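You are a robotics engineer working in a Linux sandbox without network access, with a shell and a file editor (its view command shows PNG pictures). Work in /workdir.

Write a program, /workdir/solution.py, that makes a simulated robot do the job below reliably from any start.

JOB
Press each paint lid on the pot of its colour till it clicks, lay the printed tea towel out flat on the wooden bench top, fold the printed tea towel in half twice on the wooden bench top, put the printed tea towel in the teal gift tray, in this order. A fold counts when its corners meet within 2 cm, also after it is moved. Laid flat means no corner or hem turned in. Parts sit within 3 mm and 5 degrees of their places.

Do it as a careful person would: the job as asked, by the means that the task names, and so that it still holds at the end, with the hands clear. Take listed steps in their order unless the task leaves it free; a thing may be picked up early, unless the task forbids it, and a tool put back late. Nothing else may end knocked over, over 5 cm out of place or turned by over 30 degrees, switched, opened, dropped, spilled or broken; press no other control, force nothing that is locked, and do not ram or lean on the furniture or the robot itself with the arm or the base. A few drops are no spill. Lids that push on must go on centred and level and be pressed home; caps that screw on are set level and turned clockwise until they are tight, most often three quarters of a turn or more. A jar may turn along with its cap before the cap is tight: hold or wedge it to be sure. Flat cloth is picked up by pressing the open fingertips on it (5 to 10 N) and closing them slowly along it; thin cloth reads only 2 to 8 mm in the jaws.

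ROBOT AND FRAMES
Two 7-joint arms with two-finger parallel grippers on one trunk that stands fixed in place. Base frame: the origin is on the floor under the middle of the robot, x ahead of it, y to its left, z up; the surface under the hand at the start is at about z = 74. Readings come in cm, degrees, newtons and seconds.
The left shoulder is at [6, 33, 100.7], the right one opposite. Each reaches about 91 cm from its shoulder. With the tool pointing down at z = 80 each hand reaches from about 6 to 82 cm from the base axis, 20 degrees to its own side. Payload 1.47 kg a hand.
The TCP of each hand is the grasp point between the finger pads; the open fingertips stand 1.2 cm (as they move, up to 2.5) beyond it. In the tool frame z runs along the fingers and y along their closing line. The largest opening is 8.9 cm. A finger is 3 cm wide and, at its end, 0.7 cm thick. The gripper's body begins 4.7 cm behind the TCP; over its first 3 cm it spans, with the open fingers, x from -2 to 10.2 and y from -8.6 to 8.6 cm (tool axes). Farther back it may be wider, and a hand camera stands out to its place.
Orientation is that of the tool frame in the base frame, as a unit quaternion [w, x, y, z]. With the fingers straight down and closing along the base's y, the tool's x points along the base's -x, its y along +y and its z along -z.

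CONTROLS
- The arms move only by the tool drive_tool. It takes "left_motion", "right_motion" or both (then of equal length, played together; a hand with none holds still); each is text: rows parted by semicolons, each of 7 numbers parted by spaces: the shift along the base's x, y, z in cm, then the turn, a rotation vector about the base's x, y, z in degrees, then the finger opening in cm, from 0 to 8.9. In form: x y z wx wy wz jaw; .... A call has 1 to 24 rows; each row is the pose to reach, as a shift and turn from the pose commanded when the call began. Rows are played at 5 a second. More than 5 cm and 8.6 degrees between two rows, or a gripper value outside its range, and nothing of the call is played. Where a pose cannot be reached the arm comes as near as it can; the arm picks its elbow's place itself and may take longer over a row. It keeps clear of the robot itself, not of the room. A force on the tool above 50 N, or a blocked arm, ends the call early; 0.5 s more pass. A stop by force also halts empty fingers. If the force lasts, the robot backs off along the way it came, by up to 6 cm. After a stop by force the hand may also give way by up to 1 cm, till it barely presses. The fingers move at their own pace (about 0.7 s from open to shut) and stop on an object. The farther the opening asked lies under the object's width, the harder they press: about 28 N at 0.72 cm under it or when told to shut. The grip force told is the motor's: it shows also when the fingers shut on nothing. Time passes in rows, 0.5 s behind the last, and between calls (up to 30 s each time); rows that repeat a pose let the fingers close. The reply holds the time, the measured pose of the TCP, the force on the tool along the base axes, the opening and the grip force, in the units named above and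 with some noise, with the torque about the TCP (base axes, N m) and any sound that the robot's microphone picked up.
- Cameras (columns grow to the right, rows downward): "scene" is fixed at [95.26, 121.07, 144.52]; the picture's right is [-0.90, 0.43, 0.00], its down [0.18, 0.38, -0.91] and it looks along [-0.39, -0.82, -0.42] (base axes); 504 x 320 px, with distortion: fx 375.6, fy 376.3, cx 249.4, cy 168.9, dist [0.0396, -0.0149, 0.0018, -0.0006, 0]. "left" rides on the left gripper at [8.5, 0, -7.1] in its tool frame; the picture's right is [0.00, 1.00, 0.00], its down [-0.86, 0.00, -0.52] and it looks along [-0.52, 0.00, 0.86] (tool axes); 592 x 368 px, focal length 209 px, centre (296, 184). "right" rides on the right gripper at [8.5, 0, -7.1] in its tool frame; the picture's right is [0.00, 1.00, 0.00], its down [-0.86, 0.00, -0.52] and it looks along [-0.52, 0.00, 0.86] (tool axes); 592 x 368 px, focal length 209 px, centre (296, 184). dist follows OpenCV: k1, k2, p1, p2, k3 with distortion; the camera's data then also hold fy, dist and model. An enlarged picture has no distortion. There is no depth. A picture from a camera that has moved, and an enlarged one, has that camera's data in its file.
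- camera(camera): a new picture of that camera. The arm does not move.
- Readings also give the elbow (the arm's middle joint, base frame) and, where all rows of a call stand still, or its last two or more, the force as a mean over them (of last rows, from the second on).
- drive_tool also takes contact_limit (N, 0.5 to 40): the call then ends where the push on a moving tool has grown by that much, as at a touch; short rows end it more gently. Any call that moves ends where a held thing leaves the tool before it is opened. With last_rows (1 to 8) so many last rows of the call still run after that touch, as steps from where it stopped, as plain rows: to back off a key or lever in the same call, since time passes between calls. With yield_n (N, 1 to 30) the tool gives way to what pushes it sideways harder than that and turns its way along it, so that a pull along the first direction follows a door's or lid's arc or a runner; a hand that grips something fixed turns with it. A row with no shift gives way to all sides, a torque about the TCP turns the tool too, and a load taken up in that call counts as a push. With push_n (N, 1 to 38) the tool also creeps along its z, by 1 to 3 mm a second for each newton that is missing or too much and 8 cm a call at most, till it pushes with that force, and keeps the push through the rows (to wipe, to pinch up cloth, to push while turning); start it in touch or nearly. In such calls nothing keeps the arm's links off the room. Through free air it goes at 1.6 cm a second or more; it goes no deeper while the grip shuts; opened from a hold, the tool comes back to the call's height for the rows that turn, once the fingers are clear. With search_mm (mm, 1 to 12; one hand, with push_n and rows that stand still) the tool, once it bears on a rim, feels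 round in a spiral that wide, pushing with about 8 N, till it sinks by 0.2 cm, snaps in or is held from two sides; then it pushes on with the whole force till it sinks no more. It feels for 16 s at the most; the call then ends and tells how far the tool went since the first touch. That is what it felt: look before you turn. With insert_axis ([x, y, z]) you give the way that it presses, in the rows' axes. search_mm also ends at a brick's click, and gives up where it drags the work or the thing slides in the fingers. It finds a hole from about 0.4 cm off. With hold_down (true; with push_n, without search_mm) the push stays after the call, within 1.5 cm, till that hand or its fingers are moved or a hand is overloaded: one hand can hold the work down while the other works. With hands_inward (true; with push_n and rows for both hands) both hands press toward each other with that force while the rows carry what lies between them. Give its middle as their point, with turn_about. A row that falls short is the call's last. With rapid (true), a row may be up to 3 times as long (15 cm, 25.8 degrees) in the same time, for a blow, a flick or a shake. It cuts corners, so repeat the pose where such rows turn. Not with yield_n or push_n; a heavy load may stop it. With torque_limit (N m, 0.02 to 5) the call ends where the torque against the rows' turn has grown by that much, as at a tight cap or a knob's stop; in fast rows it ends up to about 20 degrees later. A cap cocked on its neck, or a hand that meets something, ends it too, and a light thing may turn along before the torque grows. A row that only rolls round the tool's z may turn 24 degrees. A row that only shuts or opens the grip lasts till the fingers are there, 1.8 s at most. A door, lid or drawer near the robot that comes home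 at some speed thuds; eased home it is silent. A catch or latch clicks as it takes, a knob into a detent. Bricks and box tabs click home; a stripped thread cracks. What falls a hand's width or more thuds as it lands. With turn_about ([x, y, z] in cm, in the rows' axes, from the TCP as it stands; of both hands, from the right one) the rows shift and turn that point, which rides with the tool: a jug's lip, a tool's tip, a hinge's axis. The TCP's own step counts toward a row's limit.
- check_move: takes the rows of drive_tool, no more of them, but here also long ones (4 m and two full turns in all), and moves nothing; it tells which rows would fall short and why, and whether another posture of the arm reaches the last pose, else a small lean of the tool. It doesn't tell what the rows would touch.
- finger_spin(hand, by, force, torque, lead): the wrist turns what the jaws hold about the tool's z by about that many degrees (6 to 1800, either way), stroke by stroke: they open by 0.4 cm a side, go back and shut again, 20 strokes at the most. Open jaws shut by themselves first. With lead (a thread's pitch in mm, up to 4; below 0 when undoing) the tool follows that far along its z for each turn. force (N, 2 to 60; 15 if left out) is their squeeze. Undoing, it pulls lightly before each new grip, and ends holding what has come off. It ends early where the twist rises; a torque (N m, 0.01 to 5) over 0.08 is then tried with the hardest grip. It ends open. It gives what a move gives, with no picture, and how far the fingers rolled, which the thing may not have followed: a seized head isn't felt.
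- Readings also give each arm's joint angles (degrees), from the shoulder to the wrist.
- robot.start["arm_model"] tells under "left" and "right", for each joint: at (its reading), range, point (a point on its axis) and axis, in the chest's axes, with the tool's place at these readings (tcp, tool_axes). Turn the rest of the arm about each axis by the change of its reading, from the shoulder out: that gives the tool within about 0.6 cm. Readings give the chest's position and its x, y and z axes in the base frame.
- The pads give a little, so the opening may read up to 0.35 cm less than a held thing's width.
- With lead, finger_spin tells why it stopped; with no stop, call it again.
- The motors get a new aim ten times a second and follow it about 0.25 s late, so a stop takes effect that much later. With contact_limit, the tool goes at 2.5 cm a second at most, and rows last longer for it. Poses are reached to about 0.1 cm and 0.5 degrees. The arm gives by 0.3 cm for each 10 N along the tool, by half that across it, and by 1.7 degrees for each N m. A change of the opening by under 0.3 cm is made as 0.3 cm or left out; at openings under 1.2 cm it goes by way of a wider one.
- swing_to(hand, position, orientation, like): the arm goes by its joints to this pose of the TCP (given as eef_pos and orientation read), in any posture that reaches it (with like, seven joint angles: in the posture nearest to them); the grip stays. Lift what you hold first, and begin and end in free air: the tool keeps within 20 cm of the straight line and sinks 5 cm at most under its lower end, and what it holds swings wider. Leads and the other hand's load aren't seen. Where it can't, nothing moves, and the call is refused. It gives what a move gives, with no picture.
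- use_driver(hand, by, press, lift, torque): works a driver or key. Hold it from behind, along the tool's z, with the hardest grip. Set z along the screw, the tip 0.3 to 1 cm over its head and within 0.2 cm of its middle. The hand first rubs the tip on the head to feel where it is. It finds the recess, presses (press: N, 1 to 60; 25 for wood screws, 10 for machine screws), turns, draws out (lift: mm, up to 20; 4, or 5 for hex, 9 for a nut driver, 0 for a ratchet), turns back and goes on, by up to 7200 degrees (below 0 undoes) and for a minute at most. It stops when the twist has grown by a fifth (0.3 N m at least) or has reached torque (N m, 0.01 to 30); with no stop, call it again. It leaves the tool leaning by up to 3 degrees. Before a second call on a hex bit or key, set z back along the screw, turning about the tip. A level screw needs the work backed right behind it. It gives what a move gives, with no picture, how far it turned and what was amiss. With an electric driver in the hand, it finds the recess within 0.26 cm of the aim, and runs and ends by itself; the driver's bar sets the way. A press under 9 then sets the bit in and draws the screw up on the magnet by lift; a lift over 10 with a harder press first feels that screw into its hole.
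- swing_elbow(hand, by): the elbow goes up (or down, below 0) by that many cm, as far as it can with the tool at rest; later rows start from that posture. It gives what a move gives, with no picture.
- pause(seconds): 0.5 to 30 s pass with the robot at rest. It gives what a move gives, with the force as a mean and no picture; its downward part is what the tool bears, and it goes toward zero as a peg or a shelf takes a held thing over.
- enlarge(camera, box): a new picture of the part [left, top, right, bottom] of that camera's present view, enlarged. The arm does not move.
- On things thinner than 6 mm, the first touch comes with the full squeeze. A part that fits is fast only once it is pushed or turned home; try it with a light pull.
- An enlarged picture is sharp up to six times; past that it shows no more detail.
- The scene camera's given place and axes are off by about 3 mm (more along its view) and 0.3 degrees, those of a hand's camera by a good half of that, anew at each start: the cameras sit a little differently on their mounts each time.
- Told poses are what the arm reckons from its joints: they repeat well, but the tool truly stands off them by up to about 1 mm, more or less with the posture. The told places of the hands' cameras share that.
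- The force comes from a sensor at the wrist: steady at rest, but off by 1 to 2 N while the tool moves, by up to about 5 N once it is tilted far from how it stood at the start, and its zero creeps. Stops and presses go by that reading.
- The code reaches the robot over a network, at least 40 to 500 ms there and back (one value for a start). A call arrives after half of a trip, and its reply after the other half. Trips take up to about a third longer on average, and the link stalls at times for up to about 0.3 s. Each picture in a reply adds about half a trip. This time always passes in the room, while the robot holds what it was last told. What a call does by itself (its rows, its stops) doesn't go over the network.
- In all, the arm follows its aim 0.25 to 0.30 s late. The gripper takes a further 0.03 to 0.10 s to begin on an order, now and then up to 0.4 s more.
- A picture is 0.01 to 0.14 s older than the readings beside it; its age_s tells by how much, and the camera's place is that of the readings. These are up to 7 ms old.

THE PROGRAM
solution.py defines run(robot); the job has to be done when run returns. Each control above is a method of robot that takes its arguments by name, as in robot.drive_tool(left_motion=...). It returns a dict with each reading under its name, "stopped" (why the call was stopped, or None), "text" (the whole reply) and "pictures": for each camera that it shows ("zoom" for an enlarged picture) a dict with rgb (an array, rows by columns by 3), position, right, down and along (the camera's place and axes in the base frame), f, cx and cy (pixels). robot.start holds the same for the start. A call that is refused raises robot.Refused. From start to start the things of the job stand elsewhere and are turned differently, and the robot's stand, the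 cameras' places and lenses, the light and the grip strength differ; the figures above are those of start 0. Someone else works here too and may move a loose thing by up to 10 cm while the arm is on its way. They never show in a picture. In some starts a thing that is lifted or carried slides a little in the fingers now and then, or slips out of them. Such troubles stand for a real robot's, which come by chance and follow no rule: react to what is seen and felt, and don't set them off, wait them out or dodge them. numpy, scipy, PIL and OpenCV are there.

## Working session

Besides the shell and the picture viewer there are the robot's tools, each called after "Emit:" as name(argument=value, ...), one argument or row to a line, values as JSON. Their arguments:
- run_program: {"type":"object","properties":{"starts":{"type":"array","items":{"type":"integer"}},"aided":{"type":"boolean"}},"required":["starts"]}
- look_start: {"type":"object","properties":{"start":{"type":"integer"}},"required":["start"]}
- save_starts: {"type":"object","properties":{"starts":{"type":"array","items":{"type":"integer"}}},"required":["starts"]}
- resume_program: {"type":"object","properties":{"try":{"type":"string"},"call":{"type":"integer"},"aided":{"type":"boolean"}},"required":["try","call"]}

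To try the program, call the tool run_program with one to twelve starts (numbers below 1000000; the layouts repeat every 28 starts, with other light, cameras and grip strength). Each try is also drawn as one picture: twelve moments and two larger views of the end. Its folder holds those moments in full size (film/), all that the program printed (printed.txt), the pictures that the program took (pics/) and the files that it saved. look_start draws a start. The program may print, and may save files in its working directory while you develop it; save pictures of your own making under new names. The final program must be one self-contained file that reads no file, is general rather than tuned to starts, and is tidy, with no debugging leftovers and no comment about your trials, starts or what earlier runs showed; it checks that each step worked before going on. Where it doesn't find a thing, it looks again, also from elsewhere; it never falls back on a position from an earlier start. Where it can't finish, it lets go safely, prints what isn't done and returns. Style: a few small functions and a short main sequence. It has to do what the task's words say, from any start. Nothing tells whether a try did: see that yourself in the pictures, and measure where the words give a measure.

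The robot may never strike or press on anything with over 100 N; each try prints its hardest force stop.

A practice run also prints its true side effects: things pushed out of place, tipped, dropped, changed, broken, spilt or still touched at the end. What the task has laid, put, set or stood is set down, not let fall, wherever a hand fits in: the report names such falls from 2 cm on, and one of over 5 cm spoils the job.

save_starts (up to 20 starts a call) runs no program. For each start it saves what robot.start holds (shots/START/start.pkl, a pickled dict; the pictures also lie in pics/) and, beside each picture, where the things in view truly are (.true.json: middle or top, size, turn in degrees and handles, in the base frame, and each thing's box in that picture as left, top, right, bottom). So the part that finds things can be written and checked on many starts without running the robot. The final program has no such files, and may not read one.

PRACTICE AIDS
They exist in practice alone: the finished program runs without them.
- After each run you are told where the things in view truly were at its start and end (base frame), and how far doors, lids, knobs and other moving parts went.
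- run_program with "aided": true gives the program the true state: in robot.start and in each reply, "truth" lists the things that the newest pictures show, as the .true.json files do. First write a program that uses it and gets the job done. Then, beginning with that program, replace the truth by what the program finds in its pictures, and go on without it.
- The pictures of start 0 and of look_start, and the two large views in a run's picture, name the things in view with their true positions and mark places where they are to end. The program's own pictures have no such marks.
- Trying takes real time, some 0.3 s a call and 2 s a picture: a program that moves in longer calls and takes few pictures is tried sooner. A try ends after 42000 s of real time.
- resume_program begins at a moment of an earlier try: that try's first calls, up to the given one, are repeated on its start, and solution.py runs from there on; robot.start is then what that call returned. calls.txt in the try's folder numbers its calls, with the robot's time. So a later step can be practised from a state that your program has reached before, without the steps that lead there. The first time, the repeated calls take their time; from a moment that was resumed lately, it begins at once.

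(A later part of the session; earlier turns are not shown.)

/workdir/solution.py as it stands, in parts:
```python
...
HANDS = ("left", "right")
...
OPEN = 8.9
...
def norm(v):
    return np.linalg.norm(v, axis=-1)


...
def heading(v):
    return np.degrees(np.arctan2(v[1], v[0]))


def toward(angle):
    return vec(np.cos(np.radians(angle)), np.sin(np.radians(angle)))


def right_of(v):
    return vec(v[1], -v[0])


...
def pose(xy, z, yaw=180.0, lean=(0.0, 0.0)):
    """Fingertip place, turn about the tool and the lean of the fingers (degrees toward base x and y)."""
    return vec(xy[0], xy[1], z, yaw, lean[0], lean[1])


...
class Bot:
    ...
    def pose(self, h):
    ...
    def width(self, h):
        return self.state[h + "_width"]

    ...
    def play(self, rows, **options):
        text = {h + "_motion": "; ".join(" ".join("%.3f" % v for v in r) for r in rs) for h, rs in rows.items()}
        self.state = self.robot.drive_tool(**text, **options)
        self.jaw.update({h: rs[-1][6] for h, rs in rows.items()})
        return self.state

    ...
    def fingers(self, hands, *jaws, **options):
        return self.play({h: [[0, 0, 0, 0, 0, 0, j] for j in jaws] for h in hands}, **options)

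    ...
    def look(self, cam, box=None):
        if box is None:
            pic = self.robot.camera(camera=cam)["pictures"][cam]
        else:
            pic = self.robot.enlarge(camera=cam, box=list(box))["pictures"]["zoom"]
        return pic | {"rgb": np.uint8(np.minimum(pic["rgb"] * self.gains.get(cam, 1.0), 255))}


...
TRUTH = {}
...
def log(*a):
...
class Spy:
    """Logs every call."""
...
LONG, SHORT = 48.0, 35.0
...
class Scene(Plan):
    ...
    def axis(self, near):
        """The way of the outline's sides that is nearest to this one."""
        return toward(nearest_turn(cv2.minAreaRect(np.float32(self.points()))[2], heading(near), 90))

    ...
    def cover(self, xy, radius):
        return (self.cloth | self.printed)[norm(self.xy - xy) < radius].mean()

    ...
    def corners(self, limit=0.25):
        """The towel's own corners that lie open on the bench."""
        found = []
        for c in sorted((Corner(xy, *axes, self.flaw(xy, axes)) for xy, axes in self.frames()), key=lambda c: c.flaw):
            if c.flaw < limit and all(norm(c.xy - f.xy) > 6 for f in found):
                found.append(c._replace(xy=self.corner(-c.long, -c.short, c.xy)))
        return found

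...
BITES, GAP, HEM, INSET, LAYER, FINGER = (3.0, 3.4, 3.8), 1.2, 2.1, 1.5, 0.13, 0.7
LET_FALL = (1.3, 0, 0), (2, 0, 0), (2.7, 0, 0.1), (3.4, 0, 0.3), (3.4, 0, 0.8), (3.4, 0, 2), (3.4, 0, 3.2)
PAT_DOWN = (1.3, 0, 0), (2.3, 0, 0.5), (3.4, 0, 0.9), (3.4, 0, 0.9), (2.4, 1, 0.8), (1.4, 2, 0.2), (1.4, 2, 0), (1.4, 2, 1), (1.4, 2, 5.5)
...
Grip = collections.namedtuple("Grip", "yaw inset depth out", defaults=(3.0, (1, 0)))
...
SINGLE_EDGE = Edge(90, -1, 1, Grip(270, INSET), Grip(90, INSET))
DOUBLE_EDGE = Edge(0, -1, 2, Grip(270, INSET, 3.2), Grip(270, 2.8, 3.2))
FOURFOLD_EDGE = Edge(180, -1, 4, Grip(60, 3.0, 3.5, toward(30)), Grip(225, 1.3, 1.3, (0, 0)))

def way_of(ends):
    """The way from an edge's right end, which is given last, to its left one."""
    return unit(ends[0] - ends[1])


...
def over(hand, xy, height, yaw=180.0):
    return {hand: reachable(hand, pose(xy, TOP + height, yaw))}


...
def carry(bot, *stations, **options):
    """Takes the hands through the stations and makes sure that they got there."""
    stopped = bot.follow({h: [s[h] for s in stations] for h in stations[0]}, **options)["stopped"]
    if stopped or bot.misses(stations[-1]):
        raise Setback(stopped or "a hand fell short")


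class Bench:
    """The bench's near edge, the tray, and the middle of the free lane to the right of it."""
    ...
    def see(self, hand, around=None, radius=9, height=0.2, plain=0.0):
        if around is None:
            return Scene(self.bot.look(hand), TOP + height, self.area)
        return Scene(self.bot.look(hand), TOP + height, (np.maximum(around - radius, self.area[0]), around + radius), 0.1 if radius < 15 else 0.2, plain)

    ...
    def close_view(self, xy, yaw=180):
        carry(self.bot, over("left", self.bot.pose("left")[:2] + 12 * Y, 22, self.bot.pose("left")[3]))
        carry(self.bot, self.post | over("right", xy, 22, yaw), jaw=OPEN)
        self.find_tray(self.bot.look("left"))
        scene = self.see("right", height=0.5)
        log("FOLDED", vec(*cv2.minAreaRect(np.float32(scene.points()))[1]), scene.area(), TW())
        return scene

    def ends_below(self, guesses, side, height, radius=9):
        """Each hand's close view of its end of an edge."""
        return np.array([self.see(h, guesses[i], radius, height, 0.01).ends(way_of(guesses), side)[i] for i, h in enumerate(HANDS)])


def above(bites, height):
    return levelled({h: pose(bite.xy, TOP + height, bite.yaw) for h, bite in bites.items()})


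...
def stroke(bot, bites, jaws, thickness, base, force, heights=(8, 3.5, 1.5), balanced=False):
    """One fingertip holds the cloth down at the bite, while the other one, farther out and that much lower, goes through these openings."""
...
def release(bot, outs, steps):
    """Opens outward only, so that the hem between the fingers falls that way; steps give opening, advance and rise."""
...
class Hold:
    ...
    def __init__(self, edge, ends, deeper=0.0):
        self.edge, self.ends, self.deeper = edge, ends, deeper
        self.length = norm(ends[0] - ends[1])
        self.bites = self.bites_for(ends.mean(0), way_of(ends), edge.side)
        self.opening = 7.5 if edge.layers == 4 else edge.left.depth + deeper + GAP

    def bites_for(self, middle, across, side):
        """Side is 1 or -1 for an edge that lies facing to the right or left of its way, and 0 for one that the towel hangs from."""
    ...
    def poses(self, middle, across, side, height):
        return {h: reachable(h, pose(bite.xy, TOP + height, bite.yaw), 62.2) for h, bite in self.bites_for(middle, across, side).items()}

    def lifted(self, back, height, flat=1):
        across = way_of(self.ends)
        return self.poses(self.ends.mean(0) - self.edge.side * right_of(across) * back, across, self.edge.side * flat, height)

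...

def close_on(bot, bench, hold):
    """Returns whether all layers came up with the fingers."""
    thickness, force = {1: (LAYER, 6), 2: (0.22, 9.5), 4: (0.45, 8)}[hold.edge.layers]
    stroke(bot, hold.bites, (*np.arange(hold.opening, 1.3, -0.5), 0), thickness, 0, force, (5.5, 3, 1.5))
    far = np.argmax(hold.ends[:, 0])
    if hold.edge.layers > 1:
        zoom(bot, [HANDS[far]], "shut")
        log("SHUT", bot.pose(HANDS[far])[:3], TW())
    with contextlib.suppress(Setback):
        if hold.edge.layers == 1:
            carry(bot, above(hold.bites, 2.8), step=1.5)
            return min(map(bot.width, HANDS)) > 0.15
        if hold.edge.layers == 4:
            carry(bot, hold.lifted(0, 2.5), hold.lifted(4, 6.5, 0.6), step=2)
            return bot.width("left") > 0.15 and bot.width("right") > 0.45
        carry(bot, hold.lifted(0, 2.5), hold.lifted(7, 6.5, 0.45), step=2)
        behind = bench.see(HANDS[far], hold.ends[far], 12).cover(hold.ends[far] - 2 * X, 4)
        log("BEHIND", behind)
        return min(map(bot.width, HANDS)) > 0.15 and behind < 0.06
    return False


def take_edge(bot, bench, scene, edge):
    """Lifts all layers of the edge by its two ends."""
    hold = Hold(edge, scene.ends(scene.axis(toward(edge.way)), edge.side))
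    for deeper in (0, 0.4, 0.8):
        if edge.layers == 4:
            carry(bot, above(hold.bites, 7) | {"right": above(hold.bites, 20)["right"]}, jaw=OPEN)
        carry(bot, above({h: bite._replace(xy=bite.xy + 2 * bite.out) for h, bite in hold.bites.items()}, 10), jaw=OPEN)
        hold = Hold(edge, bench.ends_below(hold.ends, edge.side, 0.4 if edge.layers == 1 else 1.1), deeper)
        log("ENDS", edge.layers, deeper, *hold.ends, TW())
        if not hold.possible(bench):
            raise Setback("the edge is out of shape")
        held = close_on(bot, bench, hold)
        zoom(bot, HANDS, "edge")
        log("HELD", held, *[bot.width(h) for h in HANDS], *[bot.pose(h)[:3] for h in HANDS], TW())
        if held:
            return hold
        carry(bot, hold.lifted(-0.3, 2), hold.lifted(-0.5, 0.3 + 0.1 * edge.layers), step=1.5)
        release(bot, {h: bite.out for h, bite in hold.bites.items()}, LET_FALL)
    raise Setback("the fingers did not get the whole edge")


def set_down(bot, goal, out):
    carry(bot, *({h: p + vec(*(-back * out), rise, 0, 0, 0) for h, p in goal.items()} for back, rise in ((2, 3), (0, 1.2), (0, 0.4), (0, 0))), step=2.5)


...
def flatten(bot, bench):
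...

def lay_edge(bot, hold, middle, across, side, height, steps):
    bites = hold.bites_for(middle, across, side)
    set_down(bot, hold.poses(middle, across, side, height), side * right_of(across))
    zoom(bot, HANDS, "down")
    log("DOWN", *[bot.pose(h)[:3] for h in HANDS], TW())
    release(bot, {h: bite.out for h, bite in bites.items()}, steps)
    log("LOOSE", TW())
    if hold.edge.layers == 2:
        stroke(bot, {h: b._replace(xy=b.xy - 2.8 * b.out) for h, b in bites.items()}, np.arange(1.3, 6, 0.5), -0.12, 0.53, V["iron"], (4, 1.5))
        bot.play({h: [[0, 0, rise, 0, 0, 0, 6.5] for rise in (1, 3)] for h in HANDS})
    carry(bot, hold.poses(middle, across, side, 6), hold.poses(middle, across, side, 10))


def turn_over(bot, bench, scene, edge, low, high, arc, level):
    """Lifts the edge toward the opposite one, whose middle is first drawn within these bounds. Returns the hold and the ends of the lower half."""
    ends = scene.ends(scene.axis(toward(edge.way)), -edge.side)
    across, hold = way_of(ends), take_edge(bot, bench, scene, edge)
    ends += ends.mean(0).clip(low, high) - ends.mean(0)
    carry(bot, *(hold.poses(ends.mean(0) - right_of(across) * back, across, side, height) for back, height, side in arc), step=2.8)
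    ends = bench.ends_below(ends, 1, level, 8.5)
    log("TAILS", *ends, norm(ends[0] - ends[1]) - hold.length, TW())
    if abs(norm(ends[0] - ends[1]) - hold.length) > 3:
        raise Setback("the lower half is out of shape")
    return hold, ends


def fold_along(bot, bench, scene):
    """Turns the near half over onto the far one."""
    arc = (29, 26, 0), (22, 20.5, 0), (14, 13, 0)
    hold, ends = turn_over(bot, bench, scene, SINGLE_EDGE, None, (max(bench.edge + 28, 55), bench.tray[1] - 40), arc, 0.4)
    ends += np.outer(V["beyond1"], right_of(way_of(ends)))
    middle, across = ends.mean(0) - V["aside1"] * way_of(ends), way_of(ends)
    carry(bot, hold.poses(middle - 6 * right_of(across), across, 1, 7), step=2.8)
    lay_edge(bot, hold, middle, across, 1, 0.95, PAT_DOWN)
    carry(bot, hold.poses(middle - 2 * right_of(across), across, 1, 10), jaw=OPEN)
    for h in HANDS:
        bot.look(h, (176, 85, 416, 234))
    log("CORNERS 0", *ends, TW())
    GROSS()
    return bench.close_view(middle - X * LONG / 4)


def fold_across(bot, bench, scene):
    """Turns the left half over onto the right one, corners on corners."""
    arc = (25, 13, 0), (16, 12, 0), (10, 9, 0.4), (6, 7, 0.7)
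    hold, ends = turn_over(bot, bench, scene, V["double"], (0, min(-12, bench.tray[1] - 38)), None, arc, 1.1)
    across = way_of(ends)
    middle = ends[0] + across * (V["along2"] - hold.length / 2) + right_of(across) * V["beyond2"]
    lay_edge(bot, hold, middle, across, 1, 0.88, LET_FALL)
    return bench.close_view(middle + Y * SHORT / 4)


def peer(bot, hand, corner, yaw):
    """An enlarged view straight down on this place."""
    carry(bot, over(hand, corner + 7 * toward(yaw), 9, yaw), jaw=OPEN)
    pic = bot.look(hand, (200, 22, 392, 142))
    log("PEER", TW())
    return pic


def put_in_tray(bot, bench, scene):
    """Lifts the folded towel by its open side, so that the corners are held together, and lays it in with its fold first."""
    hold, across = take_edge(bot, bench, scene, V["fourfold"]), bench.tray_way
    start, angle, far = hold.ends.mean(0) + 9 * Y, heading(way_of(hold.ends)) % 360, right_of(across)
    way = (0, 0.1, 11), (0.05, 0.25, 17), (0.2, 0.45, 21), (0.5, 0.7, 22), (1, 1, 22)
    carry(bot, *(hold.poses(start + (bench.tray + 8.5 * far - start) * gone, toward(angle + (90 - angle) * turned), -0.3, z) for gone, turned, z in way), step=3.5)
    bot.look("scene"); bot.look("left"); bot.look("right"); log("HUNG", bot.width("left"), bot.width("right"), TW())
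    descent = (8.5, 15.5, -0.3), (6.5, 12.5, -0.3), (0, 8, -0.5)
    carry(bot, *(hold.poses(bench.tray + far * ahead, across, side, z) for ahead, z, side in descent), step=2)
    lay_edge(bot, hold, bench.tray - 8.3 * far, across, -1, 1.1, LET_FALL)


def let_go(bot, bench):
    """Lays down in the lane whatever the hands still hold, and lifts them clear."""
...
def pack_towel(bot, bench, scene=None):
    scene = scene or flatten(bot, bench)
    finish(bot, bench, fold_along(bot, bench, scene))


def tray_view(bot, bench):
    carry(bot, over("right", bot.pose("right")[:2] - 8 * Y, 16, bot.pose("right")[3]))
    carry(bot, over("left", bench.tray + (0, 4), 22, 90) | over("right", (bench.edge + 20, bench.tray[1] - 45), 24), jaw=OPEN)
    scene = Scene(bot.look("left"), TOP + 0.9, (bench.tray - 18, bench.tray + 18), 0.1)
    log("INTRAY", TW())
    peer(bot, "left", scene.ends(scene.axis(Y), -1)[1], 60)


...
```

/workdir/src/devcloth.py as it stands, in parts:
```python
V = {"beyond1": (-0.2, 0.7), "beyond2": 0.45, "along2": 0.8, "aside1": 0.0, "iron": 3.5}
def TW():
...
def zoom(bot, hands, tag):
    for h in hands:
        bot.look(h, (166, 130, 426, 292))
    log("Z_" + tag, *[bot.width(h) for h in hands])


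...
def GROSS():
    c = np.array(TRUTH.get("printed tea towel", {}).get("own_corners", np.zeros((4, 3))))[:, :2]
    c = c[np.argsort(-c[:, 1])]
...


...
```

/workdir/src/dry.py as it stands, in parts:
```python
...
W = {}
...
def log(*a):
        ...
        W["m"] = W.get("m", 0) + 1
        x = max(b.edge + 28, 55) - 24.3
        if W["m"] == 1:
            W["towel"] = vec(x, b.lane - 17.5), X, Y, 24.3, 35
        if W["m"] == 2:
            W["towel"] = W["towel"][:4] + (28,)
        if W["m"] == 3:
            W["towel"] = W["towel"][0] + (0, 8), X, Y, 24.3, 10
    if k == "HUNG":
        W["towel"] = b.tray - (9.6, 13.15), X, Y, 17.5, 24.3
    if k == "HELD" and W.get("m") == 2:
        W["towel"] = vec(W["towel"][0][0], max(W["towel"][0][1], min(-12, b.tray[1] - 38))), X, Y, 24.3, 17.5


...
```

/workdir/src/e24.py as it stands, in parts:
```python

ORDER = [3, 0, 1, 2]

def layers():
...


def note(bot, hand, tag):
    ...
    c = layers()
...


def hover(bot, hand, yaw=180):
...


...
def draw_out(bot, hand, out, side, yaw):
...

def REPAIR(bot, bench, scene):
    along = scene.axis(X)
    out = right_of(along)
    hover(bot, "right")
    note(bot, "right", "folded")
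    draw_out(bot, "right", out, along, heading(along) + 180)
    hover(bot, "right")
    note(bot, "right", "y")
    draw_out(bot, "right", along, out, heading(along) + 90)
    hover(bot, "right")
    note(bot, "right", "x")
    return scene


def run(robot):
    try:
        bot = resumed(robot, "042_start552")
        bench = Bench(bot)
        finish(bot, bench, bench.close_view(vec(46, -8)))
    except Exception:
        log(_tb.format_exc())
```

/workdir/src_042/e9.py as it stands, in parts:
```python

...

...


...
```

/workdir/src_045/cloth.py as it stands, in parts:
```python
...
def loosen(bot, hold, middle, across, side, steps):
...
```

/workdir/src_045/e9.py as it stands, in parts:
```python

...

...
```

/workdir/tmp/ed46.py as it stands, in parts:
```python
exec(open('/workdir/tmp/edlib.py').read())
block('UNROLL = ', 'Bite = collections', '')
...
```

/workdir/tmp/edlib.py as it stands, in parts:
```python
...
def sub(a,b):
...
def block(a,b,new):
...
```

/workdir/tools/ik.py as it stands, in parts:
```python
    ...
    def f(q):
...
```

```bash
cd /workdir
cat > tmp/ed47.py <<'EOF'
exec(open('/workdir/tmp/edlib.py').read())
sub('Grip(225, 1.3, 1.3, (0, 0)))','Grip(90, INSET, 3.2))')
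sub('self.opening = 7.5 if edge.layers == 4 else edge.left.depth + deeper + GAP','self.opening = max(edge.right.depth, edge.layers) + deeper + GAP')
block('def close_on(','def take_edge(','''def close_on(bot, bench, hold):
    """Returns whether all layers came up with the fingers."""
    thickness, force = {1: (LAYER, 6), 2: (0.22, 9.5), 4: (0.43, V["force4"])}[hold.edge.layers]
    stroke(bot, hold.bites, (*np.arange(hold.opening, 1.3, -0.5), 0), thickness, 0, force, (5.5, 3, 1.5), force > 10)
    far = np.argmax(hold.ends[:, 0])
    if hold.edge.layers > 1:
        zoom(bot, [HANDS[far]], "shut")
        log("SHUT", bot.pose(HANDS[far])[:3], TW())
    with contextlib.suppress(Setback):
        if hold.edge.layers == 1:
            carry(bot, above(hold.bites, 2.8), step=1.5)
            return min(map(bot.width, HANDS)) > 0.15
        carry(bot, hold.lifted(0, 2.5), hold.lifted(7, 6.5, 0.4), step=2)
        behind = bench.see(HANDS[far], hold.ends[far], 12).cover(hold.ends[far] - 2 * X, 4)
        log("BEHIND", behind)
        return min(map(bot.width, HANDS)) > 0.15 and behind < 0.06
    return False


''')
block('def lay_edge(', 'def turn_over(', '''def loosen(bot, hold, middle, across, side, height):
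    """Lets go of the edge that has been set down, and smooths it outward."""
    bites = hold.bites_for(middle, across, side)
    zoom(bot, HANDS, "down")
    log("DOWN", *[bot.pose(h)[:3] for h in HANDS], TW())
    release(bot, {h: bite.out for h, bite in bites.items()}, PAT_DOWN if hold.edge.layers == 1 else LET_FALL)
    log("LOOSE", TW())
    if hold.edge.layers > 1:
        stroke(bot, {h: b._replace(xy=b.xy - 2.8 * b.out) for h, b in bites.items()}, np.arange(1.3, 6, 0.5), -0.12, height - 0.35, V["iron"], (4, 1.5))
        bot.play({h: [[0, 0, rise, 0, 0, 0, 6.2] for rise in (1, 3)] for h in HANDS})
    carry(bot, hold.poses(middle, across, side, 6), hold.poses(middle, across, side, 10))


def lay_over(bot, bench, hold, ends, goal, level):
    """Lays the ends of the held edge at the goal, which moves along with the ends of the lower half if they slide ahead."""
    for last in (V["chase"][hold.edge.layers - 1] == 0, False, True):
        across, slid = way_of(goal), np.zeros(2)
        set_down(bot, hold.poses(goal.mean(0), across, 1, 0.9), right_of(across))
        with contextlib.suppress(Setback):
            slid = (bench.ends_below(ends, 1, level, 6) - ends) @ right_of(across)
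        log("SLID", slid, TW())
        slid = slid[:3 - hold.edge.layers].clip(0, 2.5)
        if last or max(slid) < 0.7:
            break
        ends, goal = (points + np.outer(slid, right_of(across)) for points in (ends, goal))
    loosen(bot, hold, goal.mean(0), across, 1, 0.9)
    return goal


''')
block('def fold_along(', 'def peer(', '''def fold_along(bot, bench, scene):
    """Turns the near half over onto the far one."""
    arc = (29, 26, 0), (22, 20.5, 0), (14, 13, 0)
    hold, ends = turn_over(bot, bench, scene, SINGLE_EDGE, None, (max(bench.edge + 28, 55), bench.tray[1] - 40), arc, 0.4)
    across = way_of(ends)
    goal = ends + np.outer(V["beyond1"], right_of(across)) - V["aside1"] * across
    carry(bot, hold.poses(goal.mean(0) - 6 * right_of(across), way_of(goal), 1, 7), step=2.8)
    middle = lay_over(bot, bench, hold, ends, goal, 0.4).mean(0)
    carry(bot, hold.poses(middle - 2 * right_of(across), across, 1, 10), jaw=OPEN)
    for h in HANDS:
        bot.look(h, (176, 85, 416, 234))
    log("CORNERS 0", *ends, TW())
    GROSS()
    return bench.close_view(middle - X * LONG / 4)


def fold_across(bot, bench, scene):
    """Turns the left half over onto the right one, corners on corners."""
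    arc = (25, 13, 0), (16, 12, 0), (10, 9, 0.4), (6, 7, 0.7)
    hold, ends = turn_over(bot, bench, scene, V["double"], (0, min(-14, bench.tray[1] - 38)), None, arc, 1.1)
    across = way_of(ends)
    goal = ends[0] + np.outer((V["along2"], V["along2"] - hold.length), across) + V["beyond2"] * right_of(across)
    return bench.close_view(lay_over(bot, bench, hold, ends, goal, 1.1).mean(0) + Y * SHORT / 4)


''')
sub('''    lay_edge(bot, hold, bench.tray - 8.3 * far, across, -1, 1.1, LET_FALL)
''','''    set_down(bot, hold.poses(bench.tray - 8.1 * far, across, -1, 1.3), -far)
    loosen(bot, hold, bench.tray - 8.1 * far, across, -1, 1.3)
''')
sub('''    way = (0, 0.1, 11), (0.05, 0.25, 17), (0.2, 0.45, 21), (0.5, 0.7, 22), (1, 1, 22)
    carry(bot, *(hold.poses(start + (bench.tray + 8.5 * far - start) * gone, toward(angle + (90 - angle) * turned), -0.3, z) for gone, turned, z in way), step=3.5)
    bot.look("scene"); bot.look("left"); bot.look("right"); log("HUNG", bot.width("left"), bot.width("right"), TW())
    descent = (8.5, 15.5, -0.3), (6.5, 12.5, -0.3), (0, 8, -0.5)
''','''    way = (0, 0.1, 11), (0.05, 0.25, 17), (0.2, 0.45, 21), (0.5, 0.7, 22), (1, 1, 22)
    carry(bot, *(hold.poses(start + (bench.tray + 9 * far - start) * gone, toward(angle + (90 - angle) * turned), 0, z) for gone, turned, z in way), step=3.5)
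    bot.look("scene"); bot.look("left"); bot.look("right"); log("HUNG", bot.width("left"), bot.width("right"), TW())
    descent = (9, 15.5, 0), (7, 12.5, 0), (0, 8, -0.4)
''')
sub('''    carry(bot, over("left", bench.tray + (0, 4), 22, 90) | over("right", (bench.edge + 20, bench.tray[1] - 45), 24), jaw=OPEN)''',
'''    carry(bot, over("left", bench.tray + (2, 4), 22, 90) | over("right", (bench.edge + 20, bench.tray[1] - 45), 24), jaw=OPEN)''')
open(p,'w').write(s)
EOF
python tmp/ed47.py && sed -i 's/^V = .*/V = {"beyond1": (-0.2, 0.7), "beyond2": 0.45, "along2": 0.7, "aside1": 0.0, "iron": 3.5, "force4": 8, "chase": (1, 1)}/' src/devcloth.py
python - <<'EOF'
s=open('/workdir/src/e24.py').read()
s=s[:s.index('def REPAIR(')].replace('ORDER = [3, 0, 1, 2]','ORDER = [0, 1, 2, 3]')
s+='''def REPAIR(bot, bench, scene):
    along = scene.axis(X)
    out = right_of(along)
    for way, side, yaw in ((out, along, 180), (along, out, 90)):
        c = layers()[:, :2]
        if norm(c[:, None] - c).max() > 1.6 and (c[:3] @ way).max() - c[3] @ way > 1.2:
            draw_out(bot, "right", way, side, heading(along) + yaw)
            hover(bot, "right")
            note(bot, "right", "after")
            log("REPAIRED", TW())
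    return scene


STARTS = [580, 584, 585, 587, 589, 592, 595, 601, 608, 612, 613, 615]


def main(robot):
    bot = Bot(Spy(robot))
    k = STARTS.index(START) if START in STARTS else 0
    bench = Bench(bot)
    log("BENCH", bench.edge, bench.lane, TRUTH["wooden bench top"]["top"][0] - 40)
    for attempt in range(5):
        a, b = (k + attempt) % 2, (k // 2 + attempt) % 2
        V.update(fourfold=FOURFOLD_EDGE._replace(right=Grip(90, INSET, (3.3, 3.9)[a])), force4=(8, 13)[a], chase=(b, 1), beyond1=((-0.2, 0.7), (-0.3, 0.3))[b])
        log("CHECK attempt", attempt, ("d3.3", "d3.9 bal")[a], ("open", "chase")[b])
        try:
            scene = flatten(bot, bench)
            c = np.array(TRUTH["printed tea towel"]["own_corners"])[:, :2]
            ORDER[:] = [int(np.argmax((c - c.mean(0)) @ v)) for v in ((1, -1), (-1, -1), (-1, 1), (1, 1))]
            pack_towel(bot, bench, scene)
        except Setback as trouble:
            log("SETBACK", trouble, [f.name for f in _tb.extract_tb(trouble.__traceback__)][2:])
            let_go(bot, bench)


def run(robot):
    try:
        main(robot)
    except Exception:
        log(_tb.format_exc())
'''
open('/workdir/src/e9.py','w').write(s)
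EOF
tools/mk.sh dry; for k in 0 2 6 7 13 18 23; do echo == $k; python tmp/t7.py $k | grep -E "WARN|DONE|Error|Setback|File" | cut -c1-170 | tail -8; done; tools/mk.sh e9; python -m pyflakes solution.py 2>/dev/null | head
```

```text
== 0
  File "<string>", line 1460, in run
  File "<string>", line 1357, in pack_towel
  File "<string>", line 1374, in finish
  File "<string>", line 1325, in put_in_tray
  File "<string>", line 1185, in take_edge
Setback: the fingers did not get the whole edge
== 2
  File "<string>", line 1460, in run
  File "<string>", line 1357, in pack_towel
  File "<string>", line 1374, in finish
  File "<string>", line 1325, in put_in_tray
  File "<string>", line 1185, in take_edge
Setback: the fingers did not get the whole edge
== 6
  File "<string>", line 1460, in run
  File "<string>", line 1357, in pack_towel
  File "<string>", line 1374, in finish
  File "<string>", line 1325, in put_in_tray
  File "<string>", line 1185, in take_edge
Setback: the fingers did not get the whole edge
== 7
  File "<string>", line 1460, in run
  File "<string>", line 1357, in pack_towel
  File "<string>", line 1374, in finish
  File "<string>", line 1325, in put_in_tray
  File "<string>", line 1185, in take_edge
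Setback: the fingers did not get the whole edge
== 13
  File "<string>", line 1460, in run
  File "<string>", line 1357, in pack_towel
  File "<string>", line 1374, in finish
  File "<string>", line 1325, in put_in_tray
  File "<string>", line 1185, in take_edge
Setback: the fingers did not get the whole edge
== 18
  File "<string>", line 1460, in run
  File "<string>", line 1357, in pack_towel
  File "<string>", line 1374, in finish
  File "<string>", line 1325, in put_in_tray
  File "<string>", line 1185, in take_edge
Setback: the fingers did not get the whole edge
== 23
  File "<string>", line 1460, in run
  File "<string>", line 1357, in pack_towel
  File "<string>", line 1374, in finish
  File "<string>", line 1325, in put_in_tray
  File "<string>", line 1185, in take_edge
Setback: the fingers did not get the whole edge
```

```bash
cd /workdir && python - <<'EOF'
p='/workdir/src/dry.py'; s=open(p).read()
s=s.replace('''    if k == "HUNG":''','''    if k == "ENDS" and a[1] == 4:
        W["m"] = 9
    if k == "SHUT" and W.get("m") == 9:
        W["towel"] = W["towel"][0] + (0, 8), X, Y, 24.3, 10
    if k == "HUNG":''')
open(p,'w').write(s)
EOF
tools/mk.sh dry; for k in 0 2 6 7 13 18 23; do echo == $k; python tmp/t7.py $k | grep -E "WARN|DONE|Error|Setback|File" | cut -c1-170 | tail -8; done; tools/mk.sh e9; cp -r src src_047
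```

```text
== 0
DONE
== 2
DONE
== 6
DONE
== 7
DONE
== 13
DONE
== 18
DONE
== 23
DONE
```

```bash
cd /workdir; ls runs | tail -3; grep -n "^STARTS" solution.py
```

```text
044_start552
045_start552
046_start552
1445:STARTS = [580, 584, 585, 587, 589, 592, 595, 601, 608, 612, 613, 615]
```

Emit:
run_program(
  starts=[580,584,585,587,589,592,595,601,608,612,613,615],
  aided=true,
)

```text
start 580: the program ran to its end; ended at 593 s after 323 calls; force stops 0; side effects: none; picture: runs/047_start580/film.png
truly, at the start (base frame, cm): red paint lid middle [38.6, -46.7, 75.5], turned 157.0 degrees; yellow paint lid middle [27.2, -64.2, 74.6], turned 158.0 degrees; green paint lid middle [45.4, -44.8, 75.3], turned 11.0 degrees; blue paint lid middle [43.3, -54.0, 75.5], turned 9.0 degrees; orange paint lid middle [26.3, -47.2, 75.3], turned -168.0 degrees; black paint lid middle [23.5, -57.1, 74.6], turned -3.0 degrees; printed tea towel middle [62.5, 30.0, 76.0], its own corners [[67.8, 36.0, 74.1], [60.4, 36.1, 74.1], [64.1, 31.7, 74.8], [66.2, 35.6, 75.3]], 21% lying open; wooden bench top top [62.3, -12.8, 74.0], turned 90.0 degrees; towel tray top [34.6, 30.4, 74.4], turned -91.0 degrees; teal gift tray middle [34.6, 30.4, 75.7], turned -91.0 degrees; lid board middle [36.3, -49.8, 74.4], turned -90.0 degrees; paint set middle [55.3, -48.8, 76.1], turned -90.0 degrees
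truly, at the end (base frame, cm): red paint lid middle [38.6, -46.7, 75.5], turned 157.0 degrees; yellow paint lid middle [27.2, -64.2, 74.6], turned 158.0 degrees; green paint lid middle [45.4, -44.8, 75.3], turned 11.0 degrees; blue paint lid middle [43.3, -54.0, 75.5], turned 9.0 degrees; orange paint lid middle [26.3, -47.2, 75.3], turned -168.0 degrees; black paint lid middle [23.5, -57.1, 74.6], turned -3.0 degrees; printed tea towel middle [45.9, -8.9, 74.5], its own corners [[58.5, -13.6, 74.9], [57.2, -15.2, 74.3], [58.6, -15.3, 75.9], [58.4, -13.9, 74.1]], 26% lying open; wooden bench top top [62.3, -12.8, 74.0], turned 90.0 degrees; towel tray top [34.6, 30.4, 74.4], turned -91.0 degrees

start 584: the program ran to its end; ended at 646 s after 359 calls; force stops 0; side effects: none; picture: runs/047_start584/film.png
truly, at the start (base frame, cm): red paint lid middle [43.4, -45.1, 75.5], turned -151.0 degrees; yellow paint lid middle [27.1, -66.1, 74.6], turned 152.0 degrees; green paint lid middle [30.4, -48.8, 75.5], turned 130.0 degrees; blue paint lid middle [49.6, -63.5, 74.6], turned -60.0 degrees; orange paint lid middle [27.2, -42.2, 75.1], turned -1.0 degrees; black paint lid middle [36.3, -62.8, 74.6], turned -109.0 degrees; printed tea towel middle [63.2, 34.3, 76.0], its own corners [[67.9, 40.7, 74.1], [60.5, 40.2, 74.1], [64.6, 36.1, 74.8], [66.4, 40.2, 75.3]], 21% lying open; wooden bench top top [62.3, -12.8, 74.0], turned 90.0 degrees; towel tray top [35.1, 28.4, 74.4], turned -92.0 degrees; lid board middle [37.6, -48.7, 74.4], turned -86.0 degrees; paint set middle [55.3, -48.8, 76.1], turned -90.0 degrees; teal gift tray middle [35.1, 28.4, 75.7], turned -92.0 degrees
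truly, at the end (base frame, cm): red paint lid middle [43.4, -45.1, 75.5], turned -151.0 degrees; yellow paint lid middle [27.1, -66.1, 74.6], turned 152.0 degrees; green paint lid middle [30.4, -48.8, 75.5], turned 130.0 degrees; blue paint lid middle [49.6, -63.5, 74.6], turned -60.0 degrees; orange paint lid middle [27.2, -42.2, 75.1], turned -1.0 degrees; black paint lid middle [36.3, -62.8, 74.6], turned -109.0 degrees; printed tea towel middle [35.9, 28.5, 74.9], its own corners [[27.2, 17.7, 74.5], [27.9, 16.5, 74.8], [26.8, 16.5, 75.3], [28.6, 18.6, 75.0]], 28% lying open; wooden bench top top [62.3, -12.8, 74.0], turned 90.0 degrees; towel tray top [35.1, 28.4, 74.4], turned -92.0 degrees

start 585: the program ran to its end; ended at 560 s after 287 calls; force stops 0; side effects: none; picture: runs/047_start585/film.png
truly, at the start (base frame, cm): red paint lid middle [54.8, -43.3, 75.5], turned -3.0 degrees; yellow paint lid middle [40.5, -25.8, 74.6], turned -162.0 degrees; green paint lid middle [47.1, -43.0, 75.5], turned 147.0 degrees; blue paint lid middle [49.2, -54.5, 74.6], turned -170.0 degrees; orange paint lid middle [41.4, -56.8, 74.6], turned 84.0 degrees; black paint lid middle [40.8, -46.7, 75.3], turned 82.0 degrees; printed tea towel middle [76.2, 46.7, 76.0], its own corners [[81.1, 53.1, 74.1], [73.6, 52.7, 74.1], [77.7, 48.5, 74.8], [79.5, 52.5, 75.3]], 21% lying open; wooden bench top top [72.3, -2.8, 74.0], turned 90.0 degrees; towel tray top [44.9, 37.5, 74.4], turned -88.0 degrees; lid board middle [46.3, -39.8, 74.4], turned -90.0 degrees; paint set middle [65.3, -38.8, 76.1], turned -90.0 degrees; teal gift tray middle [44.9, 37.5, 75.7], turned -88.0 degrees
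truly, at the end (base frame, cm): red paint lid middle [54.8, -43.3, 75.5], turned -3.0 degrees; yellow paint lid middle [40.1, -26.2, 74.6], turned -158.0 degrees; green paint lid middle [47.1, -43.0, 75.5], turned 147.0 degrees; blue paint lid middle [49.2, -54.5, 74.6], turned -170.0 degrees; orange paint lid middle [41.4, -56.8, 74.6], turned 84.0 degrees; black paint lid middle [40.8, -46.7, 75.3], turned 82.0 degrees; printed tea towel middle [46.6, 38.2, 74.9], its own corners [[40.0, 25.9, 74.5], [38.7, 24.6, 75.1], [38.6, 25.8, 74.7], [39.3, 28.2, 74.6]], 27% lying open; wooden bench top top [72.3, -2.8, 74.0], turned 90.0 degrees; towel tray top [44.9, 37.5, 74.4], turned -88.0 degrees; teal gift tray middle [44.9, 37.5, 75.7], turned -88.0 degrees

start 587: the program ran to its end; ended at 656 s after 433 calls; force stops 0; side effects: none; picture: runs/047_start587/film.png
truly, at the start (base frame, cm): red paint lid middle [34.8, -36.2, 74.6], turned -83.0 degrees; yellow paint lid middle [43.3, -57.4, 75.2], turned -153.0 degrees; green paint lid middle [36.7, -56.8, 75.1], turned 102.0 degrees; blue paint lid middle [52.8, -54.6, 75.5], turned 87.0 degrees; orange paint lid middle [52.1, -45.6, 75.5], turned 80.0 degrees; black paint lid middle [66.6, -63.4, 74.6], turned 56.0 degrees; printed tea towel middle [75.0, 35.4, 76.0], its own corners [[80.6, 41.1, 74.1], [73.2, 41.6, 74.1], [76.7, 36.9, 74.8], [79.0, 40.8, 75.2]], 21% lying open; wooden bench top top [72.3, -12.8, 74.0], turned 90.0 degrees; towel tray top [45.1, 26.6, 74.4], turned -93.0 degrees; teal gift tray middle [45.1, 26.6, 75.7], turned -93.0 degrees; lid board middle [46.3, -49.8, 74.4], turned -90.0 degrees
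truly, at the end (base frame, cm): red paint lid middle [34.8, -36.2, 74.6], turned -83.0 degrees; blue paint lid middle [52.8, -54.6, 75.5], turned 87.0 degrees; orange paint lid middle [52.1, -45.6, 75.5], turned 80.0 degrees; black paint lid middle [66.6, -63.4, 74.6], turned 56.0 degrees; printed tea towel middle [44.5, 28.0, 74.9], its own corners [[36.8, 15.1, 75.7], [37.6, 17.0, 74.5], [37.5, 16.1, 74.9], [36.2, 16.4, 75.3]], 27% lying open; wooden bench top top [72.3, -12.8, 74.0], turned 90.0 degrees; towel tray top [45.1, 26.6, 74.4], turned -93.0 degrees; teal gift tray middle [45.1, 26.6, 75.7], turned -93.0 degrees

start 589: the program ran to its end; ended at 521 s after 313 calls; force stops 0; side effects: none; picture: runs/047_start589/film.png
truly, at the start (base frame, cm): red paint lid middle [42.4, -52.3, 75.5], turned -168.0 degrees; yellow paint lid middle [56.9, -65.4, 74.6], turned -110.0 degrees; green paint lid middle [33.5, -46.1, 74.6], turned -35.0 degrees; blue paint lid middle [44.1, -61.1, 74.6], turned 162.0 degrees; orange paint lid middle [50.0, -47.0, 75.5], turned 10.0 degrees; black paint lid middle [43.1, -36.4, 74.6], turned -105.0 degrees; printed tea towel middle [77.2, 37.0, 76.0], its own corners [[81.7, 43.6, 74.1], [74.3, 42.7, 74.1], [78.6, 38.8, 74.8], [80.2, 42.9, 75.3]], 21% lying open; wooden bench top top [72.3, -12.8, 74.0], turned 90.0 degrees; towel tray top [44.8, 27.6, 74.4], turned -88.0 degrees; teal gift tray middle [44.8, 27.6, 75.7], turned -88.0 degrees; lid board middle [46.3, -49.8, 74.4], turned -90.0 degrees
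truly, at the end (base frame, cm): red paint lid middle [42.4, -52.3, 75.5], turned -168.0 degrees; yellow paint lid middle [56.9, -65.4, 74.6], turned -110.0 degrees; green paint lid middle [33.5, -46.1, 74.6], turned -35.0 degrees; blue paint lid middle [44.1, -61.1, 74.6], turned 162.0 degrees; orange paint lid middle [50.0, -47.0, 75.5], turned 10.0 degrees; black paint lid middle [43.9, -36.7, 74.6], turned -112.0 degrees; printed tea towel middle [44.4, 29.2, 75.1], its own corners [[39.9, 16.6, 74.6], [38.4, 16.2, 75.4], [38.7, 15.4, 75.0], [39.5, 17.2, 74.9]], 26% lying open; wooden bench top top [72.3, -12.8, 74.0], turned 90.0 degrees; towel tray top [44.8, 27.6, 74.4], turned -88.0 degrees; teal gift tray middle [44.8, 27.6, 75.7], turned -88.0 degrees

start 592: the program ran to its end; ended at 514 s after 287 calls; force stops 0; side effects: none; picture: runs/047_start592/film.png
truly, at the start (base frame, cm): red paint lid middle [57.3, -68.1, 74.6], turned 81.0 degrees; yellow paint lid middle [45.7, -68.9, 74.6], turned -160.0 degrees; green paint lid middle [34.9, -58.0, 75.5], turned 90.0 degrees; blue paint lid middle [51.5, -39.7, 74.6], turned -115.0 degrees; orange paint lid middle [50.6, -51.9, 75.5], turned 167.0 degrees; black paint lid middle [41.9, -59.1, 75.5], turned -93.0 degrees; printed tea towel middle [67.7, 31.5, 76.0], its own corners [[72.5, 37.9, 74.1], [65.1, 37.4, 74.1], [69.1, 33.1, 74.7], [71.0, 37.3, 75.3]], 21% lying open; wooden bench top top [67.3, -17.8, 74.0], turned 90.0 degrees; towel tray top [40.8, 24.3, 74.4], turned -94.0 degrees; lid board middle [41.3, -54.8, 74.4], turned -90.0 degrees; teal gift tray middle [40.8, 24.3, 75.7], turned -94.0 degrees
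truly, at the end (base frame, cm): red paint lid middle [57.3, -68.1, 74.6], turned 81.0 degrees; yellow paint lid middle [45.7, -68.9, 74.6], turned -160.0 degrees; green paint lid middle [34.9, -58.0, 75.5], turned 90.0 degrees; blue paint lid middle [51.5, -39.7, 74.6], turned -115.0 degrees; orange paint lid middle [50.6, -51.9, 75.5], turned 167.0 degrees; black paint lid middle [41.9, -59.1, 75.5], turned -93.0 degrees; printed tea towel middle [54.0, -15.4, 74.1], its own corners [[79.1, 2.2, 74.1], [76.5, -31.7, 74.1], [29.9, -33.1, 74.3], [29.9, 1.8, 75.1]], 99% lying open; wooden bench top top [67.3, -17.8, 74.0], turned 90.0 degrees; towel tray top [40.8, 24.3, 74.4], turned -94.0 degrees; teal gift tray middle [40.8, 24.3, 75.7], turned -94.0 degrees

start 595: the program ran to its end; ended at 634 s after 444 calls; force stops 0; side effects: none; picture: runs/047_start595/film.png
truly, at the start (base frame, cm): red paint lid middle [56.6, -78.6, 74.6], turned 113.0 degrees; yellow paint lid middle [36.4, -53.1, 74.6], turned 44.0 degrees; green paint lid middle [43.4, -80.9, 74.6], turned 101.0 degrees; blue paint lid middle [45.4, -61.9, 75.5], turned 69.0 degrees; orange paint lid middle [35.4, -60.8, 75.5], turned 28.0 degrees; black paint lid middle [30.9, -71.1, 75.1], turned 18.0 degrees; printed tea towel middle [69.6, 17.8, 76.0], its own corners [[73.3, 24.9, 74.1], [66.0, 23.2, 74.1], [70.7, 19.8, 74.8], [71.8, 24.1, 75.3]], 21% lying open; wooden bench top top [67.3, -27.8, 74.0], turned 90.0 degrees; towel tray top [42.1, 11.2, 74.4], turned -91.0 degrees; lid board middle [41.3, -64.8, 74.4], turned -90.0 degrees; teal gift tray middle [42.1, 11.2, 75.7], turned -91.0 degrees
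truly, at the end (base frame, cm): red paint lid middle [56.6, -78.6, 74.6], turned 113.0 degrees; yellow paint lid middle [36.6, -53.4, 74.6], turned 39.0 degrees; green paint lid middle [43.4, -80.9, 74.6], turned 101.0 degrees; blue paint lid middle [45.4, -61.9, 75.5], turned 69.0 degrees; orange paint lid middle [35.4, -60.8, 75.5], turned 28.0 degrees; black paint lid middle [30.9, -71.1, 75.1], turned 18.0 degrees; printed tea towel middle [47.1, -21.7, 74.7], its own corners [[60.0, -23.5, 76.3], [58.8, -23.9, 74.9], [59.8, -23.0, 74.1], [60.4, -24.0, 76.7]], 24% lying open; wooden bench top top [67.3, -27.8, 74.0], turned 90.0 degrees; towel tray top [42.1, 11.2, 74.4], turned -91.0 degrees

start 601: the program ran to its end; ended at 519 s after 289 calls; force stops 0; side effects: none; picture: runs/047_start601/film.png
truly, at the start (base frame, cm): red paint lid middle [44.7, -54.8, 74.6], turned -45.0 degrees; yellow paint lid middle [22.2, -28.8, 74.6], turned -169.0 degrees; green paint lid middle [29.9, -46.0, 75.5], turned -41.0 degrees; blue paint lid middle [31.4, -27.4, 74.6], turned 94.0 degrees; orange paint lid middle [29.6, -53.0, 74.6], turned 85.0 degrees; black paint lid middle [32.6, -37.2, 75.5], turned -173.0 degrees; printed tea towel middle [63.6, 40.9, 76.0], its own corners [[66.8, 48.2, 74.1], [59.8, 46.1, 74.1], [64.6, 43.0, 74.8], [65.5, 47.3, 75.3]], 21% lying open; wooden bench top top [62.3, -2.8, 74.0], turned 90.0 degrees; towel tray top [36.1, 39.4, 74.4], turned -94.0 degrees; paint set middle [55.3, -38.8, 76.1], turned -90.0 degrees; teal gift tray middle [36.1, 39.4, 75.7], turned -94.0 degrees; lid board middle [36.3, -39.8, 74.4], turned -90.0 degrees
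truly, at the end (base frame, cm): red paint lid middle [44.7, -54.8, 74.6], turned -45.0 degrees; yellow paint lid middle [22.2, -28.8, 74.6], turned -169.0 degrees; green paint lid middle [29.9, -46.0, 75.5], turned -41.0 degrees; blue paint lid middle [31.4, -27.4, 74.6], turned 94.0 degrees; orange paint lid middle [29.6, -53.0, 74.6], turned 85.0 degrees; black paint lid middle [32.6, -37.2, 75.5], turned -173.0 degrees; printed tea towel middle [31.9, 2.9, 75.2], its own corners [[50.8, -13.8, 75.3], [31.4, -14.8, 74.7], [26.3, 24.3, 74.3], [24.8, 24.8, 74.7]], 43% lying open; wooden bench top top [62.3, -2.8, 74.0], turned 90.0 degrees; towel tray top [36.1, 39.4, 74.4], turned -94.0 degrees

start 608: the program ran to its end; ended at 528 s after 277 calls; force stops 0; side effects: none; picture: runs/047_start608/film.png
truly, at the start (base frame, cm): red paint lid middle [38.6, -46.7, 75.5], turned 157.0 degrees; yellow paint lid middle [27.2, -64.2, 74.6], turned 158.0 degrees; green paint lid middle [45.4, -44.8, 75.3], turned 11.0 degrees; blue paint lid middle [43.3, -54.0, 75.5], turned 9.0 degrees; orange paint lid middle [26.3, -47.2, 75.3], turned -168.0 degrees; black paint lid middle [23.5, -57.1, 74.6], turned -3.0 degrees; printed tea towel middle [62.5, 30.0, 76.0], its own corners [[67.8, 36.0, 74.1], [60.4, 36.1, 74.1], [64.1, 31.7, 74.8], [66.2, 35.6, 75.3]], 21% lying open; wooden bench top top [62.3, -12.8, 74.0], turned 90.0 degrees; towel tray top [34.6, 30.4, 74.4], turned -91.0 degrees; teal gift tray middle [34.6, 30.4, 75.7], turned -91.0 degrees; lid board middle [36.3, -49.8, 74.4], turned -90.0 degrees; paint set middle [55.3, -48.8, 76.1], turned -90.0 degrees
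truly, at the end (base frame, cm): red paint lid middle [38.6, -46.7, 75.5], turned 157.0 degrees; yellow paint lid middle [27.2, -64.2, 74.6], turned 158.0 degrees; green paint lid middle [45.4, -44.8, 75.3], turned 11.0 degrees; blue paint lid middle [43.3, -54.0, 75.5], turned 9.0 degrees; orange paint lid middle [26.3, -47.2, 75.3], turned -168.0 degrees; black paint lid middle [23.5, -57.1, 74.6], turned -3.0 degrees; printed tea towel middle [51.4, -12.2, 74.1], its own corners [[76.7, 5.2, 74.5], [71.1, -25.2, 74.2], [27.3, -29.7, 74.1], [27.8, 4.4, 74.9]], 99% lying open; wooden bench top top [62.3, -12.8, 74.0], turned 90.0 degrees; towel tray top [34.6, 30.4, 74.4], turned -91.0 degrees

start 612: the program ran to its end; ended at 686 s after 362 calls; force stops 0; side effects: none; picture: runs/047_start612/film.png
truly, at the start (base frame, cm): red paint lid middle [43.4, -45.1, 75.5], turned -151.0 degrees; yellow paint lid middle [27.1, -66.1, 74.6], turned 152.0 degrees; green paint lid middle [30.4, -48.8, 75.5], turned 130.0 degrees; blue paint lid middle [49.6, -63.5, 74.6], turned -60.0 degrees; orange paint lid middle [27.2, -42.2, 75.1], turned -1.0 degrees; black paint lid middle [36.3, -62.8, 74.6], turned -109.0 degrees; printed tea towel middle [63.2, 34.3, 76.0], its own corners [[67.9, 40.7, 74.1], [60.5, 40.2, 74.1], [64.6, 36.1, 74.8], [66.4, 40.2, 75.3]], 21% lying open; wooden bench top top [62.3, -12.8, 74.0], turned 90.0 degrees; towel tray top [35.1, 28.4, 74.4], turned -92.0 degrees; teal gift tray middle [35.1, 28.4, 75.7], turned -92.0 degrees; lid board middle [37.6, -48.7, 74.4], turned -86.0 degrees; paint set middle [55.3, -48.8, 76.1], turned -90.0 degrees
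truly, at the end (base frame, cm): red paint lid middle [43.4, -45.1, 75.5], turned -151.0 degrees; yellow paint lid middle [27.1, -66.1, 74.6], turned 152.0 degrees; green paint lid middle [30.4, -48.8, 75.5], turned 130.0 degrees; blue paint lid middle [49.6, -63.5, 74.6], turned -60.0 degrees; orange paint lid middle [27.2, -42.2, 75.1], turned -1.0 degrees; black paint lid middle [36.3, -62.8, 74.6], turned -109.0 degrees; printed tea towel middle [62.6, -23.5, 75.6], its own corners [[71.5, -27.6, 74.1], [50.3, -7.2, 75.3], [59.0, -15.3, 74.1], [74.1, -33.9, 74.7]], 28% lying open; wooden bench top top [62.3, -12.8, 74.0], turned 90.0 degrees; towel tray top [35.1, 28.4, 74.4], turned -92.0 degrees

start 613: the program ran to its end; ended at 602 s after 355 calls; force stops 0; side effects: none; picture: runs/047_start613/film.png
truly, at the start (base frame, cm): red paint lid middle [54.8, -43.3, 75.5], turned -3.0 degrees; yellow paint lid middle [40.5, -25.8, 74.6], turned -162.0 degrees; green paint lid middle [47.1, -43.0, 75.5], turned 147.0 degrees; blue paint lid middle [49.1, -54.5, 74.6], turned -170.0 degrees; orange paint lid middle [41.4, -56.8, 74.6], turned 84.0 degrees; black paint lid middle [40.7, -46.7, 75.3], turned 82.0 degrees; printed tea towel middle [76.2, 46.7, 76.0], its own corners [[81.1, 53.0, 74.1], [73.7, 52.6, 74.1], [77.7, 48.5, 74.8], [79.5, 52.5, 75.3]], 21% lying open; wooden bench top top [72.3, -2.8, 74.0], turned 90.0 degrees; towel tray top [44.9, 37.5, 74.4], turned -88.0 degrees; teal gift tray middle [44.9, 37.5, 75.7], turned -88.0 degrees; lid board middle [46.3, -39.8, 74.4], turned -90.0 degrees
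truly, at the end (base frame, cm): red paint lid middle [54.8, -43.3, 75.5], turned -3.0 degrees; yellow paint lid middle [37.1, -22.1, 74.6], turned 179.0 degrees; green paint lid middle [47.1, -43.0, 75.5], turned 147.0 degrees; blue paint lid middle [49.1, -54.5, 74.6], turned -170.0 degrees; orange paint lid middle [41.4, -56.8, 74.6], turned 84.0 degrees; black paint lid middle [40.7, -46.7, 75.3], turned 82.0 degrees; printed tea towel middle [62.7, 1.4, 74.4], its own corners [[83.4, -17.7, 74.3], [82.7, 14.8, 74.1], [53.1, 0.6, 74.9], [35.5, -7.5, 74.1]], 67% lying open; wooden bench top top [72.3, -2.8, 74.0], turned 90.0 degrees; towel tray top [44.9, 37.5, 74.4], turned -88.0 degrees; teal gift tray middle [44.9, 37.5, 75.7], turned -88.0 degrees

start 615: the program ran to its end; ended at 548 s after 290 calls; force stops 0; side effects: none; picture: runs/047_start615/film.png
truly, at the start (base frame, cm): red paint lid middle [34.8, -36.2, 74.6], turned -83.0 degrees; yellow paint lid middle [43.3, -57.4, 75.2], turned -153.0 degrees; green paint lid middle [36.7, -56.8, 75.1], turned 102.0 degrees; blue paint lid middle [52.8, -54.6, 75.5], turned 87.0 degrees; orange paint lid middle [52.1, -45.6, 75.5], turned 80.0 degrees; black paint lid middle [66.6, -63.4, 74.6], turned 56.0 degrees; printed tea towel middle [75.0, 35.4, 76.0], its own corners [[80.6, 41.1, 74.1], [73.2, 41.6, 74.1], [76.7, 36.9, 74.8], [79.0, 40.8, 75.2]], 21% lying open; wooden bench top top [72.3, -12.8, 74.0], turned 90.0 degrees; towel tray top [45.1, 26.6, 74.4], turned -93.0 degrees; teal gift tray middle [45.1, 26.6, 75.7], turned -93.0 degrees; lid board middle [46.3, -49.8, 74.4], turned -90.0 degrees
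truly, at the end (base frame, cm): red paint lid middle [34.6, -36.0, 74.6], turned -79.0 degrees; yellow paint lid middle [43.3, -57.4, 75.2], turned -153.0 degrees; green paint lid middle [36.7, -56.8, 75.1], turned 102.0 degrees; blue paint lid middle [52.8, -54.6, 75.5], turned 87.0 degrees; orange paint lid middle [52.1, -45.6, 75.5], turned 80.0 degrees; black paint lid middle [66.6, -63.4, 74.6], turned 56.0 degrees; printed tea towel middle [59.3, -9.8, 74.2], its own corners [[83.6, -27.5, 74.2], [83.5, 5.6, 74.1], [35.1, 7.7, 74.2], [35.2, -26.7, 74.1]], 99% lying open; wooden bench top top [72.3, -12.8, 74.0], turned 90.0 degrees; towel tray top [45.1, 26.6, 74.4], turned -93.0 degrees; teal gift tray middle [45.1, 26.6, 75.7], turned -93.0 degrees
```

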